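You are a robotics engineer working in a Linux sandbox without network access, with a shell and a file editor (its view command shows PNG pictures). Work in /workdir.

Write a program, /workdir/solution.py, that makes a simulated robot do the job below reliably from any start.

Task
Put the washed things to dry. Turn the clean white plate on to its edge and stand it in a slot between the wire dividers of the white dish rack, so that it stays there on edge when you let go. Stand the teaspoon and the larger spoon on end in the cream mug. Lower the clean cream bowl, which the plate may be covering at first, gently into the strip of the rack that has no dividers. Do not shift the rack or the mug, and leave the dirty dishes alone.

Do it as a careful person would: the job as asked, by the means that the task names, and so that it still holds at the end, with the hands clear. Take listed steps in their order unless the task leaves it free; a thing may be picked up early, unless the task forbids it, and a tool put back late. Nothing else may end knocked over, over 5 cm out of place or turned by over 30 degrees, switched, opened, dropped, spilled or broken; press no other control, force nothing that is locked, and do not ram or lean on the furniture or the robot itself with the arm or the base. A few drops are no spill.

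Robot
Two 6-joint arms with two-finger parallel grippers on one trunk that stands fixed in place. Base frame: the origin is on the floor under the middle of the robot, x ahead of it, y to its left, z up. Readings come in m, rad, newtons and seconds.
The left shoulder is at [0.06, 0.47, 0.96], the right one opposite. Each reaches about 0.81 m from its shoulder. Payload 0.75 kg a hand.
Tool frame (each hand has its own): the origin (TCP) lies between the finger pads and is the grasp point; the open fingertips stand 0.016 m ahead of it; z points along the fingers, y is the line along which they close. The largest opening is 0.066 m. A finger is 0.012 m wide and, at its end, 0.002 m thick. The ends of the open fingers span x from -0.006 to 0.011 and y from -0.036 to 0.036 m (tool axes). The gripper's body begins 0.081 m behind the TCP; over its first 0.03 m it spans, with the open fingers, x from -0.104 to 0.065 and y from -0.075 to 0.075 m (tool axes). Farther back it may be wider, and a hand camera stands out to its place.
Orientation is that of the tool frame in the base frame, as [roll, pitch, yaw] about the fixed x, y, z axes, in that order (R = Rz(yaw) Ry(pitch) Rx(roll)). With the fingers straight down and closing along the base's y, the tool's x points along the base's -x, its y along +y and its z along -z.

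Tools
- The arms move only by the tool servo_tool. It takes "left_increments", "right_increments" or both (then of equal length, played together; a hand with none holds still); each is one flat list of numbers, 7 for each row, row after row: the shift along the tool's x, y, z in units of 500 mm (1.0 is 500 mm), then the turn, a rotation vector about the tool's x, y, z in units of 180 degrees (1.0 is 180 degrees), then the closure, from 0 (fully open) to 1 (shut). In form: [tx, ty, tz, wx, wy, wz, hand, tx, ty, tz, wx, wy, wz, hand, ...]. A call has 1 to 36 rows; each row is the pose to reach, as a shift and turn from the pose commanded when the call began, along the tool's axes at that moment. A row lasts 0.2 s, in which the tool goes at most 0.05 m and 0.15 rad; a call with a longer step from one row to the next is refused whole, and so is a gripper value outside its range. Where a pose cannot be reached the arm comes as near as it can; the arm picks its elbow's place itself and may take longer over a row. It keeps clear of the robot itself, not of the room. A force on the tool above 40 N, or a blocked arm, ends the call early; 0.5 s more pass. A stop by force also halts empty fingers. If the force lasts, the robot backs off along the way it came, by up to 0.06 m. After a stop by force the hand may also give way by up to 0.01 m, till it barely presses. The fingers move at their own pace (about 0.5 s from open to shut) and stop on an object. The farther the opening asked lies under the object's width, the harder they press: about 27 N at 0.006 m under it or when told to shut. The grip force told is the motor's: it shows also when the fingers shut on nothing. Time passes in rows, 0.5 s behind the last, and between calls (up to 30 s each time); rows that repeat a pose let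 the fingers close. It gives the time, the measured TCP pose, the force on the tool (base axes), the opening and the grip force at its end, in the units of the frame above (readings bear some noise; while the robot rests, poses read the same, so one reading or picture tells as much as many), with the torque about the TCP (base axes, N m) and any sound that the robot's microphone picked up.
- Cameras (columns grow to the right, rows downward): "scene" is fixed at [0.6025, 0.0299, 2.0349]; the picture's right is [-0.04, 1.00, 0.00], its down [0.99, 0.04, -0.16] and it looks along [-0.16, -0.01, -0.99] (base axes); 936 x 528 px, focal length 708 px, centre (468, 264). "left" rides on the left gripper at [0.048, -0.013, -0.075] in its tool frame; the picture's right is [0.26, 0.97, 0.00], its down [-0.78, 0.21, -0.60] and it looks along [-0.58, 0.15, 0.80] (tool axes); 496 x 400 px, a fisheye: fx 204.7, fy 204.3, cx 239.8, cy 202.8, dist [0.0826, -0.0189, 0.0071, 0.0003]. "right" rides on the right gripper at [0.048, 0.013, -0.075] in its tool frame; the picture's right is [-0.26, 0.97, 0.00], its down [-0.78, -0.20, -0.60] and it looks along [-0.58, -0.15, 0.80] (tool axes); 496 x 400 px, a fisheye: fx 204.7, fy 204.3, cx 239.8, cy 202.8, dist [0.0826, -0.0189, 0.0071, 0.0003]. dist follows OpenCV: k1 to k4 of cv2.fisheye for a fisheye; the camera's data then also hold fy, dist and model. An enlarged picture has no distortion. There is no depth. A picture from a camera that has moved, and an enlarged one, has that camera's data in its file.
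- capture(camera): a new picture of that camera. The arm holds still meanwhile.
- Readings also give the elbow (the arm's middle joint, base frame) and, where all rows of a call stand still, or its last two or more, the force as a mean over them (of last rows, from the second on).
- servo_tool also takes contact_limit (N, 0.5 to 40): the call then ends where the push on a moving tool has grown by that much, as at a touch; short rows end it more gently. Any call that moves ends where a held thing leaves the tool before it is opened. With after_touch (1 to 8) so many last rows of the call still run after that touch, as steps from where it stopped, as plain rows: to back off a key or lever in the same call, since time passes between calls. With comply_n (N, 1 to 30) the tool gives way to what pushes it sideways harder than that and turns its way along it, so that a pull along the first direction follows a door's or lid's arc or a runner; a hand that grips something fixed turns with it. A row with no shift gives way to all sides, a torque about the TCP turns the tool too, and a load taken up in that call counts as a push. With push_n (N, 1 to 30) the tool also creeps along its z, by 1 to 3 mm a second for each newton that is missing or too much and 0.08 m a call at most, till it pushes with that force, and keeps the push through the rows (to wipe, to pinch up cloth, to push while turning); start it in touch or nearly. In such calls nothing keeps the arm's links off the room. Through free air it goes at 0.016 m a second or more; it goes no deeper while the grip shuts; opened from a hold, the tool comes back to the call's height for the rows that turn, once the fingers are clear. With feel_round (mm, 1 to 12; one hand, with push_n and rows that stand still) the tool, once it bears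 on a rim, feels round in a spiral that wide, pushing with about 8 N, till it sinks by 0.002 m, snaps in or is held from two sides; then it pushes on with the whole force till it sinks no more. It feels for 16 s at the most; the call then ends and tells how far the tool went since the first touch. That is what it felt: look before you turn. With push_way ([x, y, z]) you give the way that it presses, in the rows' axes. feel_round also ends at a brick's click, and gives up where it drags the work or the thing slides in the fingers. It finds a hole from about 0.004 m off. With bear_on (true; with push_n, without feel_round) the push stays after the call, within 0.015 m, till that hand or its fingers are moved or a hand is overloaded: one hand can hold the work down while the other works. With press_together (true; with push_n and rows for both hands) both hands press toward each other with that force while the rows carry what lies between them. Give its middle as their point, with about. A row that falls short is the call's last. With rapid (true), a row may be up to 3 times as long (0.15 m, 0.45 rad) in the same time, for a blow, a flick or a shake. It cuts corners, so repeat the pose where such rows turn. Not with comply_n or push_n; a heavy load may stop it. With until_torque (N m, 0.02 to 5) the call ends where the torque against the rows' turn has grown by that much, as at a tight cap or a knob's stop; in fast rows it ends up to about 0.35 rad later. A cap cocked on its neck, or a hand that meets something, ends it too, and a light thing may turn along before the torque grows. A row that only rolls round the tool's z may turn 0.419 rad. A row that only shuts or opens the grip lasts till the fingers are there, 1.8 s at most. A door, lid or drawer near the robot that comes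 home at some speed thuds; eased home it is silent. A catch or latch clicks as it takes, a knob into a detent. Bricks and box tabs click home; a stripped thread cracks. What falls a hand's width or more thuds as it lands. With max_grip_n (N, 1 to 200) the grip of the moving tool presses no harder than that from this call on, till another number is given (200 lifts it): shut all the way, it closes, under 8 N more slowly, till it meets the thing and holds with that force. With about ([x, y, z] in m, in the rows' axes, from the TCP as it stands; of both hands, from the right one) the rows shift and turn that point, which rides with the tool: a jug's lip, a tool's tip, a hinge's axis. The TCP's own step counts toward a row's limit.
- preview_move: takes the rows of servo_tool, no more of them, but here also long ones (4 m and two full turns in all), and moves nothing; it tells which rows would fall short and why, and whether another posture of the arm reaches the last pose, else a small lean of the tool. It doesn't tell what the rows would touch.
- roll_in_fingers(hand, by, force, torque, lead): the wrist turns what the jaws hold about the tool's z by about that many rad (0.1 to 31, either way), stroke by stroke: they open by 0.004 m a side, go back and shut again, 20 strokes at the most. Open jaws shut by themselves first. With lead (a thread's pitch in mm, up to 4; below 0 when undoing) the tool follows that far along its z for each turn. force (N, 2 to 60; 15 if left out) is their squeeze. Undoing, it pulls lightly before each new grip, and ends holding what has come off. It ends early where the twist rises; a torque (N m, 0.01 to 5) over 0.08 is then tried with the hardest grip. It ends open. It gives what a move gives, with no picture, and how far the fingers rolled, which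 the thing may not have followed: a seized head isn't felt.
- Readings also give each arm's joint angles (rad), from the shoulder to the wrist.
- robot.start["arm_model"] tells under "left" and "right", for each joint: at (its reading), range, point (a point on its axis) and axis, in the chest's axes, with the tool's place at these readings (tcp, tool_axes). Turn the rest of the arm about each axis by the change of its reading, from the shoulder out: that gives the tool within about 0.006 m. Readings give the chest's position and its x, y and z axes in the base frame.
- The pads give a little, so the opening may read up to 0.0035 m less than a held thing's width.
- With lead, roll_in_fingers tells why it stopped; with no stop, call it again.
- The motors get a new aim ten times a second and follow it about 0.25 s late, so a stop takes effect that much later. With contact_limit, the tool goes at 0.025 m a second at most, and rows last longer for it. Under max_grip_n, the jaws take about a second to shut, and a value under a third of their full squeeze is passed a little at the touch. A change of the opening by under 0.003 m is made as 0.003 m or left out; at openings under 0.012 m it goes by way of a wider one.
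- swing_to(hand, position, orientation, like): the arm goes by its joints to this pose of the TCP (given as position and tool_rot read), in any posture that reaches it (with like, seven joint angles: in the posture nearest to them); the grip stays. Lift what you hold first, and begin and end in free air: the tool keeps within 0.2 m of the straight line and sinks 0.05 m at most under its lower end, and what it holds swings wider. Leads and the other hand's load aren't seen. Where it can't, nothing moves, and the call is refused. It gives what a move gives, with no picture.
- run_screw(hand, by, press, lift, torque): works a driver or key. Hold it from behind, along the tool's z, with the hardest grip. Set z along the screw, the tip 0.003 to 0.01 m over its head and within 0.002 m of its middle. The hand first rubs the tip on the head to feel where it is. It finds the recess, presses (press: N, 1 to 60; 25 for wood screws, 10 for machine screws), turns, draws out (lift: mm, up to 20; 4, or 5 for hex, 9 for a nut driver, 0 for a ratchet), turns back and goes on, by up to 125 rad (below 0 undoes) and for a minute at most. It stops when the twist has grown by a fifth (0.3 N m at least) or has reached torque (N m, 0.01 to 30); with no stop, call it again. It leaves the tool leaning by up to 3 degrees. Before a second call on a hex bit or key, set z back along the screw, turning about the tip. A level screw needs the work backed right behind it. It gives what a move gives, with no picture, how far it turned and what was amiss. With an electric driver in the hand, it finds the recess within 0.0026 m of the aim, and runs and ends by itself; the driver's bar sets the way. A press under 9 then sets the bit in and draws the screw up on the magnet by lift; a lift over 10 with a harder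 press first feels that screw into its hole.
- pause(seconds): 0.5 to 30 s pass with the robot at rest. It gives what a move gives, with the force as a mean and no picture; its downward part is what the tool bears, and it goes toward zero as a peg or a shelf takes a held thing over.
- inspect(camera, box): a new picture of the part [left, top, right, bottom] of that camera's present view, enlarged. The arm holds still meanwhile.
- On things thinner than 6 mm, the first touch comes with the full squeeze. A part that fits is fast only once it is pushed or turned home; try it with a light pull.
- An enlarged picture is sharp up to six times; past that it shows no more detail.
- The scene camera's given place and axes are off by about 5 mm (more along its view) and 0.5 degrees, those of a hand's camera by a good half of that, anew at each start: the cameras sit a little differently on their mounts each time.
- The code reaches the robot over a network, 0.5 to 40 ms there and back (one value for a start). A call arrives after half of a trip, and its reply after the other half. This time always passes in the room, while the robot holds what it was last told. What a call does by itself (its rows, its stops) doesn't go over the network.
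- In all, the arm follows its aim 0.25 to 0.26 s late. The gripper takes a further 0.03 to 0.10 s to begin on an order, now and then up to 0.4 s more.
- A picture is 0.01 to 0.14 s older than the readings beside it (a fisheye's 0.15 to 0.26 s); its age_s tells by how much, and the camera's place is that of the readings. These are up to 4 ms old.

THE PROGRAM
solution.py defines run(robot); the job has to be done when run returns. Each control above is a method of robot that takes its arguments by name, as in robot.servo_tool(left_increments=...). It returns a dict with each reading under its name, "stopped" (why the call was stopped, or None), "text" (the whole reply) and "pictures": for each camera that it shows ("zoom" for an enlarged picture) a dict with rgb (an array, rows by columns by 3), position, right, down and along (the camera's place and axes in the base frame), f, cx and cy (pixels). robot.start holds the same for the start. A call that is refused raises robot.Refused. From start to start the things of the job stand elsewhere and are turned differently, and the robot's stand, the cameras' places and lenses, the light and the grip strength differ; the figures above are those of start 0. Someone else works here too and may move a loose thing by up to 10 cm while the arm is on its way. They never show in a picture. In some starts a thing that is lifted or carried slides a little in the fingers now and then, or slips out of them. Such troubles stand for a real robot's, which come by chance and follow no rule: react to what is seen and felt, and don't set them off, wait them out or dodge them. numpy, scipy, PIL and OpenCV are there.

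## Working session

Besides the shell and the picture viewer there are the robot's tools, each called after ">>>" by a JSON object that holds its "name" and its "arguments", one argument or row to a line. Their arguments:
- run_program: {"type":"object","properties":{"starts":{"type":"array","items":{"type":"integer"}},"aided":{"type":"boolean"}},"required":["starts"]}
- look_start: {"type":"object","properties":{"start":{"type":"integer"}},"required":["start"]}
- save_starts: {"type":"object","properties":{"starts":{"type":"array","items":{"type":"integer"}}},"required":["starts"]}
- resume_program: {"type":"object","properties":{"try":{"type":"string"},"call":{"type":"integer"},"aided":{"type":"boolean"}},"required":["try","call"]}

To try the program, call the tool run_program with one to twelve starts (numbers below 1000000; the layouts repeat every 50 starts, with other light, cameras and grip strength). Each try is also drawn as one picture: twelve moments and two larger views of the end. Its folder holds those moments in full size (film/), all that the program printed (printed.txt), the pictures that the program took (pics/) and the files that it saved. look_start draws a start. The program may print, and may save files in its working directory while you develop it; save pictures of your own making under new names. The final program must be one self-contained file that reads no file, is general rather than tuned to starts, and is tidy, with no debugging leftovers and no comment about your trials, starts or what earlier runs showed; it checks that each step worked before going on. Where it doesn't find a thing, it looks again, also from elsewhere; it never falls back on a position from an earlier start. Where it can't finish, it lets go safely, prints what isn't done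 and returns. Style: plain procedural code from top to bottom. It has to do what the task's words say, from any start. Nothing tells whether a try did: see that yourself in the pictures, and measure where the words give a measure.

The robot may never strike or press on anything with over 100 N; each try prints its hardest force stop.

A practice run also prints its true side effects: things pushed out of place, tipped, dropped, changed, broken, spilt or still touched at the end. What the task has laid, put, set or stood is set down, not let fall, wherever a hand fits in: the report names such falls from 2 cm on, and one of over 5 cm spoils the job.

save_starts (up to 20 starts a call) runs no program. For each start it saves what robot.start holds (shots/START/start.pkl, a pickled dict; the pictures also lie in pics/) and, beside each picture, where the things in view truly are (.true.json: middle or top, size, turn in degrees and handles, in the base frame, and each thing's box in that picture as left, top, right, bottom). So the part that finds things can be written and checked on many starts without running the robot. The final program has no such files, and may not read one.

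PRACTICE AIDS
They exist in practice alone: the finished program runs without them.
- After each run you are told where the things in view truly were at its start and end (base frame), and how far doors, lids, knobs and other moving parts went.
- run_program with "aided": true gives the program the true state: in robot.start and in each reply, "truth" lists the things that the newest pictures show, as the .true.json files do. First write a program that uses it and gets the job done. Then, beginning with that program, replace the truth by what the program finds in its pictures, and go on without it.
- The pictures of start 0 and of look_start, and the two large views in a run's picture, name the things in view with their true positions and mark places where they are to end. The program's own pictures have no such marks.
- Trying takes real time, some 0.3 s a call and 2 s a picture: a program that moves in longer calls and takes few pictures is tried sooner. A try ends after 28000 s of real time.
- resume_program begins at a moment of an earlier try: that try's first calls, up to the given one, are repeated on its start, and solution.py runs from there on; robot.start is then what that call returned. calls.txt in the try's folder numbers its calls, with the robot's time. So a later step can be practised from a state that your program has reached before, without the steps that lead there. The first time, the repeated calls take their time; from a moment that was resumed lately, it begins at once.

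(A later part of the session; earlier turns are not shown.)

```bash
cd /workdir && ls runs | grep '^052' && cmp solution.py dev/solution_clean13.py && echo same && wc -l solution.py && python3 -c "import ast;ast.parse(open('solution.py').read());print('parses')" && grep -nE "open\(|pickle|truth|imread|np\.load|\.save\(|imwrite" solution.py; echo ---; cat runs/052_start639/printed.txt | tail -40
```

```text
052_start628
052_start629
052_start630
052_start631
052_start632
052_start633
052_start634
052_start635
052_start636
052_start637
052_start638
052_start639
same
1389 solution.py
parses
---
Trouble: the right arm stopped in row 3 (right hand): the held thing left the tool; the commanded pose is now the measured one
All four things are put to dry.
```

View /workdir/runs/052_start639/film.png

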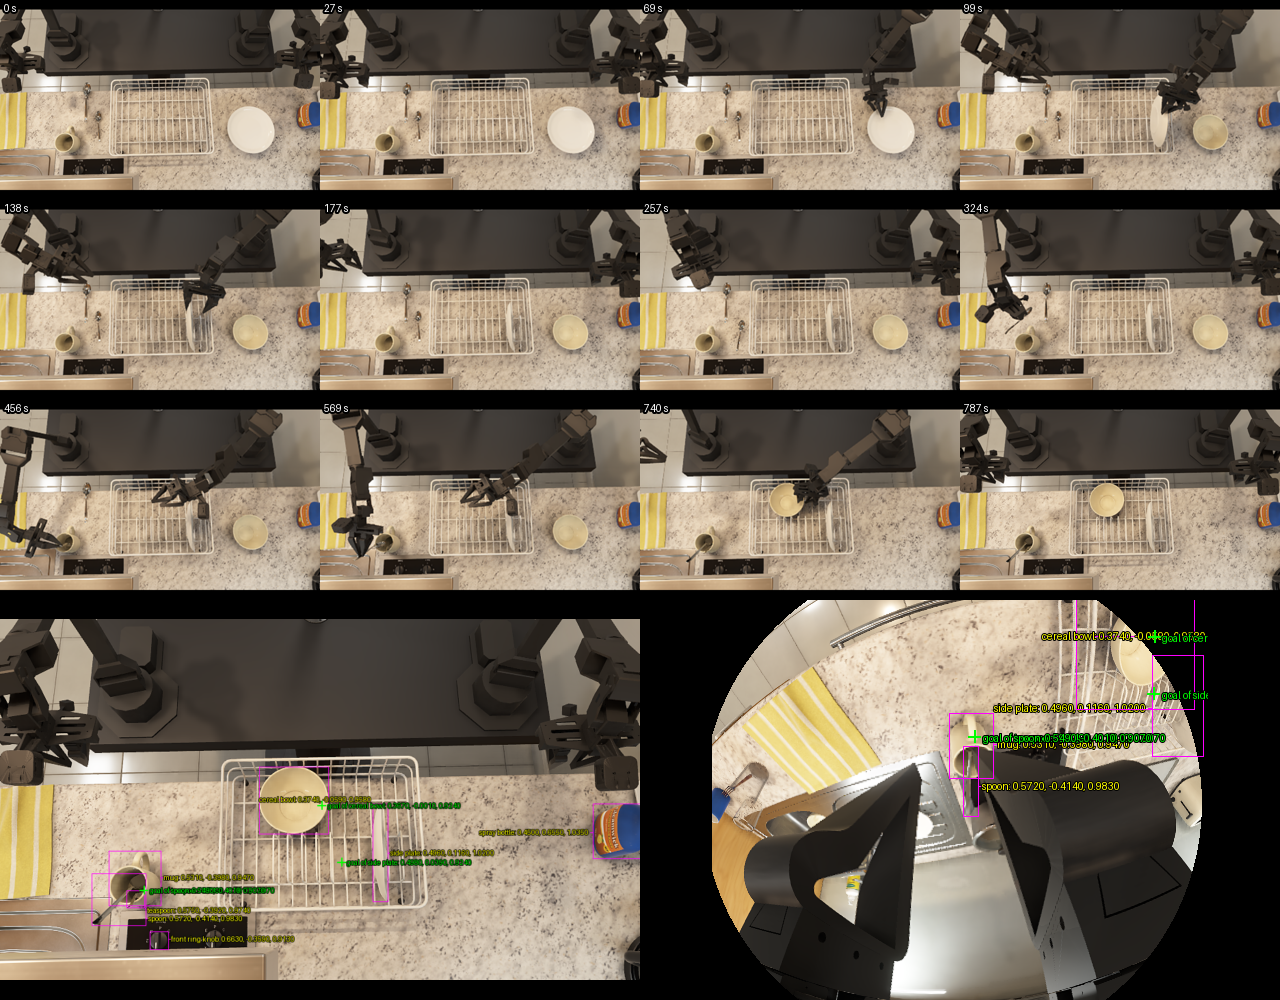

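```bash
cd /workdir && for d in runs/052_start*; do echo "== $d: $(tr '\n' '|' < $d/printed.txt | cut -c1-300)"; done; echo; ls runs/052_start639; grep -n -iE "left the tool|stopped" runs/052_start*/calls.txt | cut -c1-220 | head -20
```

```text
== runs/052_start628: All four things are put to dry.|
== runs/052_start629: All four things are put to dry.|
== runs/052_start630: All four things are put to dry.|
== runs/052_start631: All four things are put to dry.|
== runs/052_start632: All four things are put to dry.|
== runs/052_start633: All four things are put to dry.|
== runs/052_start634: All four things are put to dry.|
== runs/052_start635: All four things are put to dry.|
== runs/052_start636: All four things are put to dry.|
== runs/052_start637: All four things are put to dry.|
== runs/052_start638: All four things are put to dry.|
== runs/052_start639: Trouble: the right arm stopped in row 3 (right hand): the held thing left the tool; the commanded pose is now the measured one|All four things are put to dry.|

calls.txt
film
film.png
pics
printed.txt
solution.py
```

View /workdir/runs/052_start631/film.png

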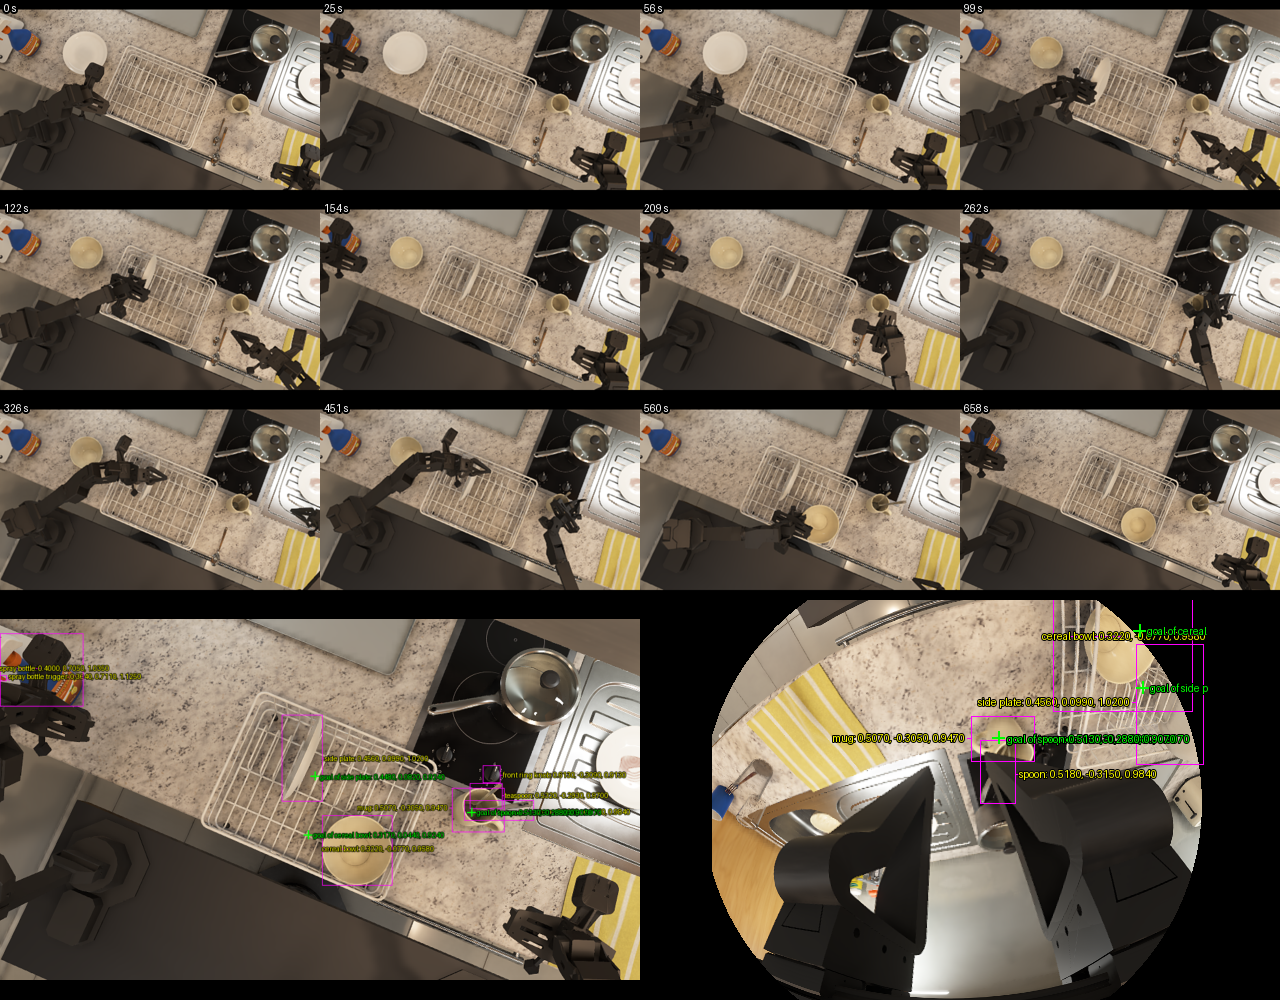

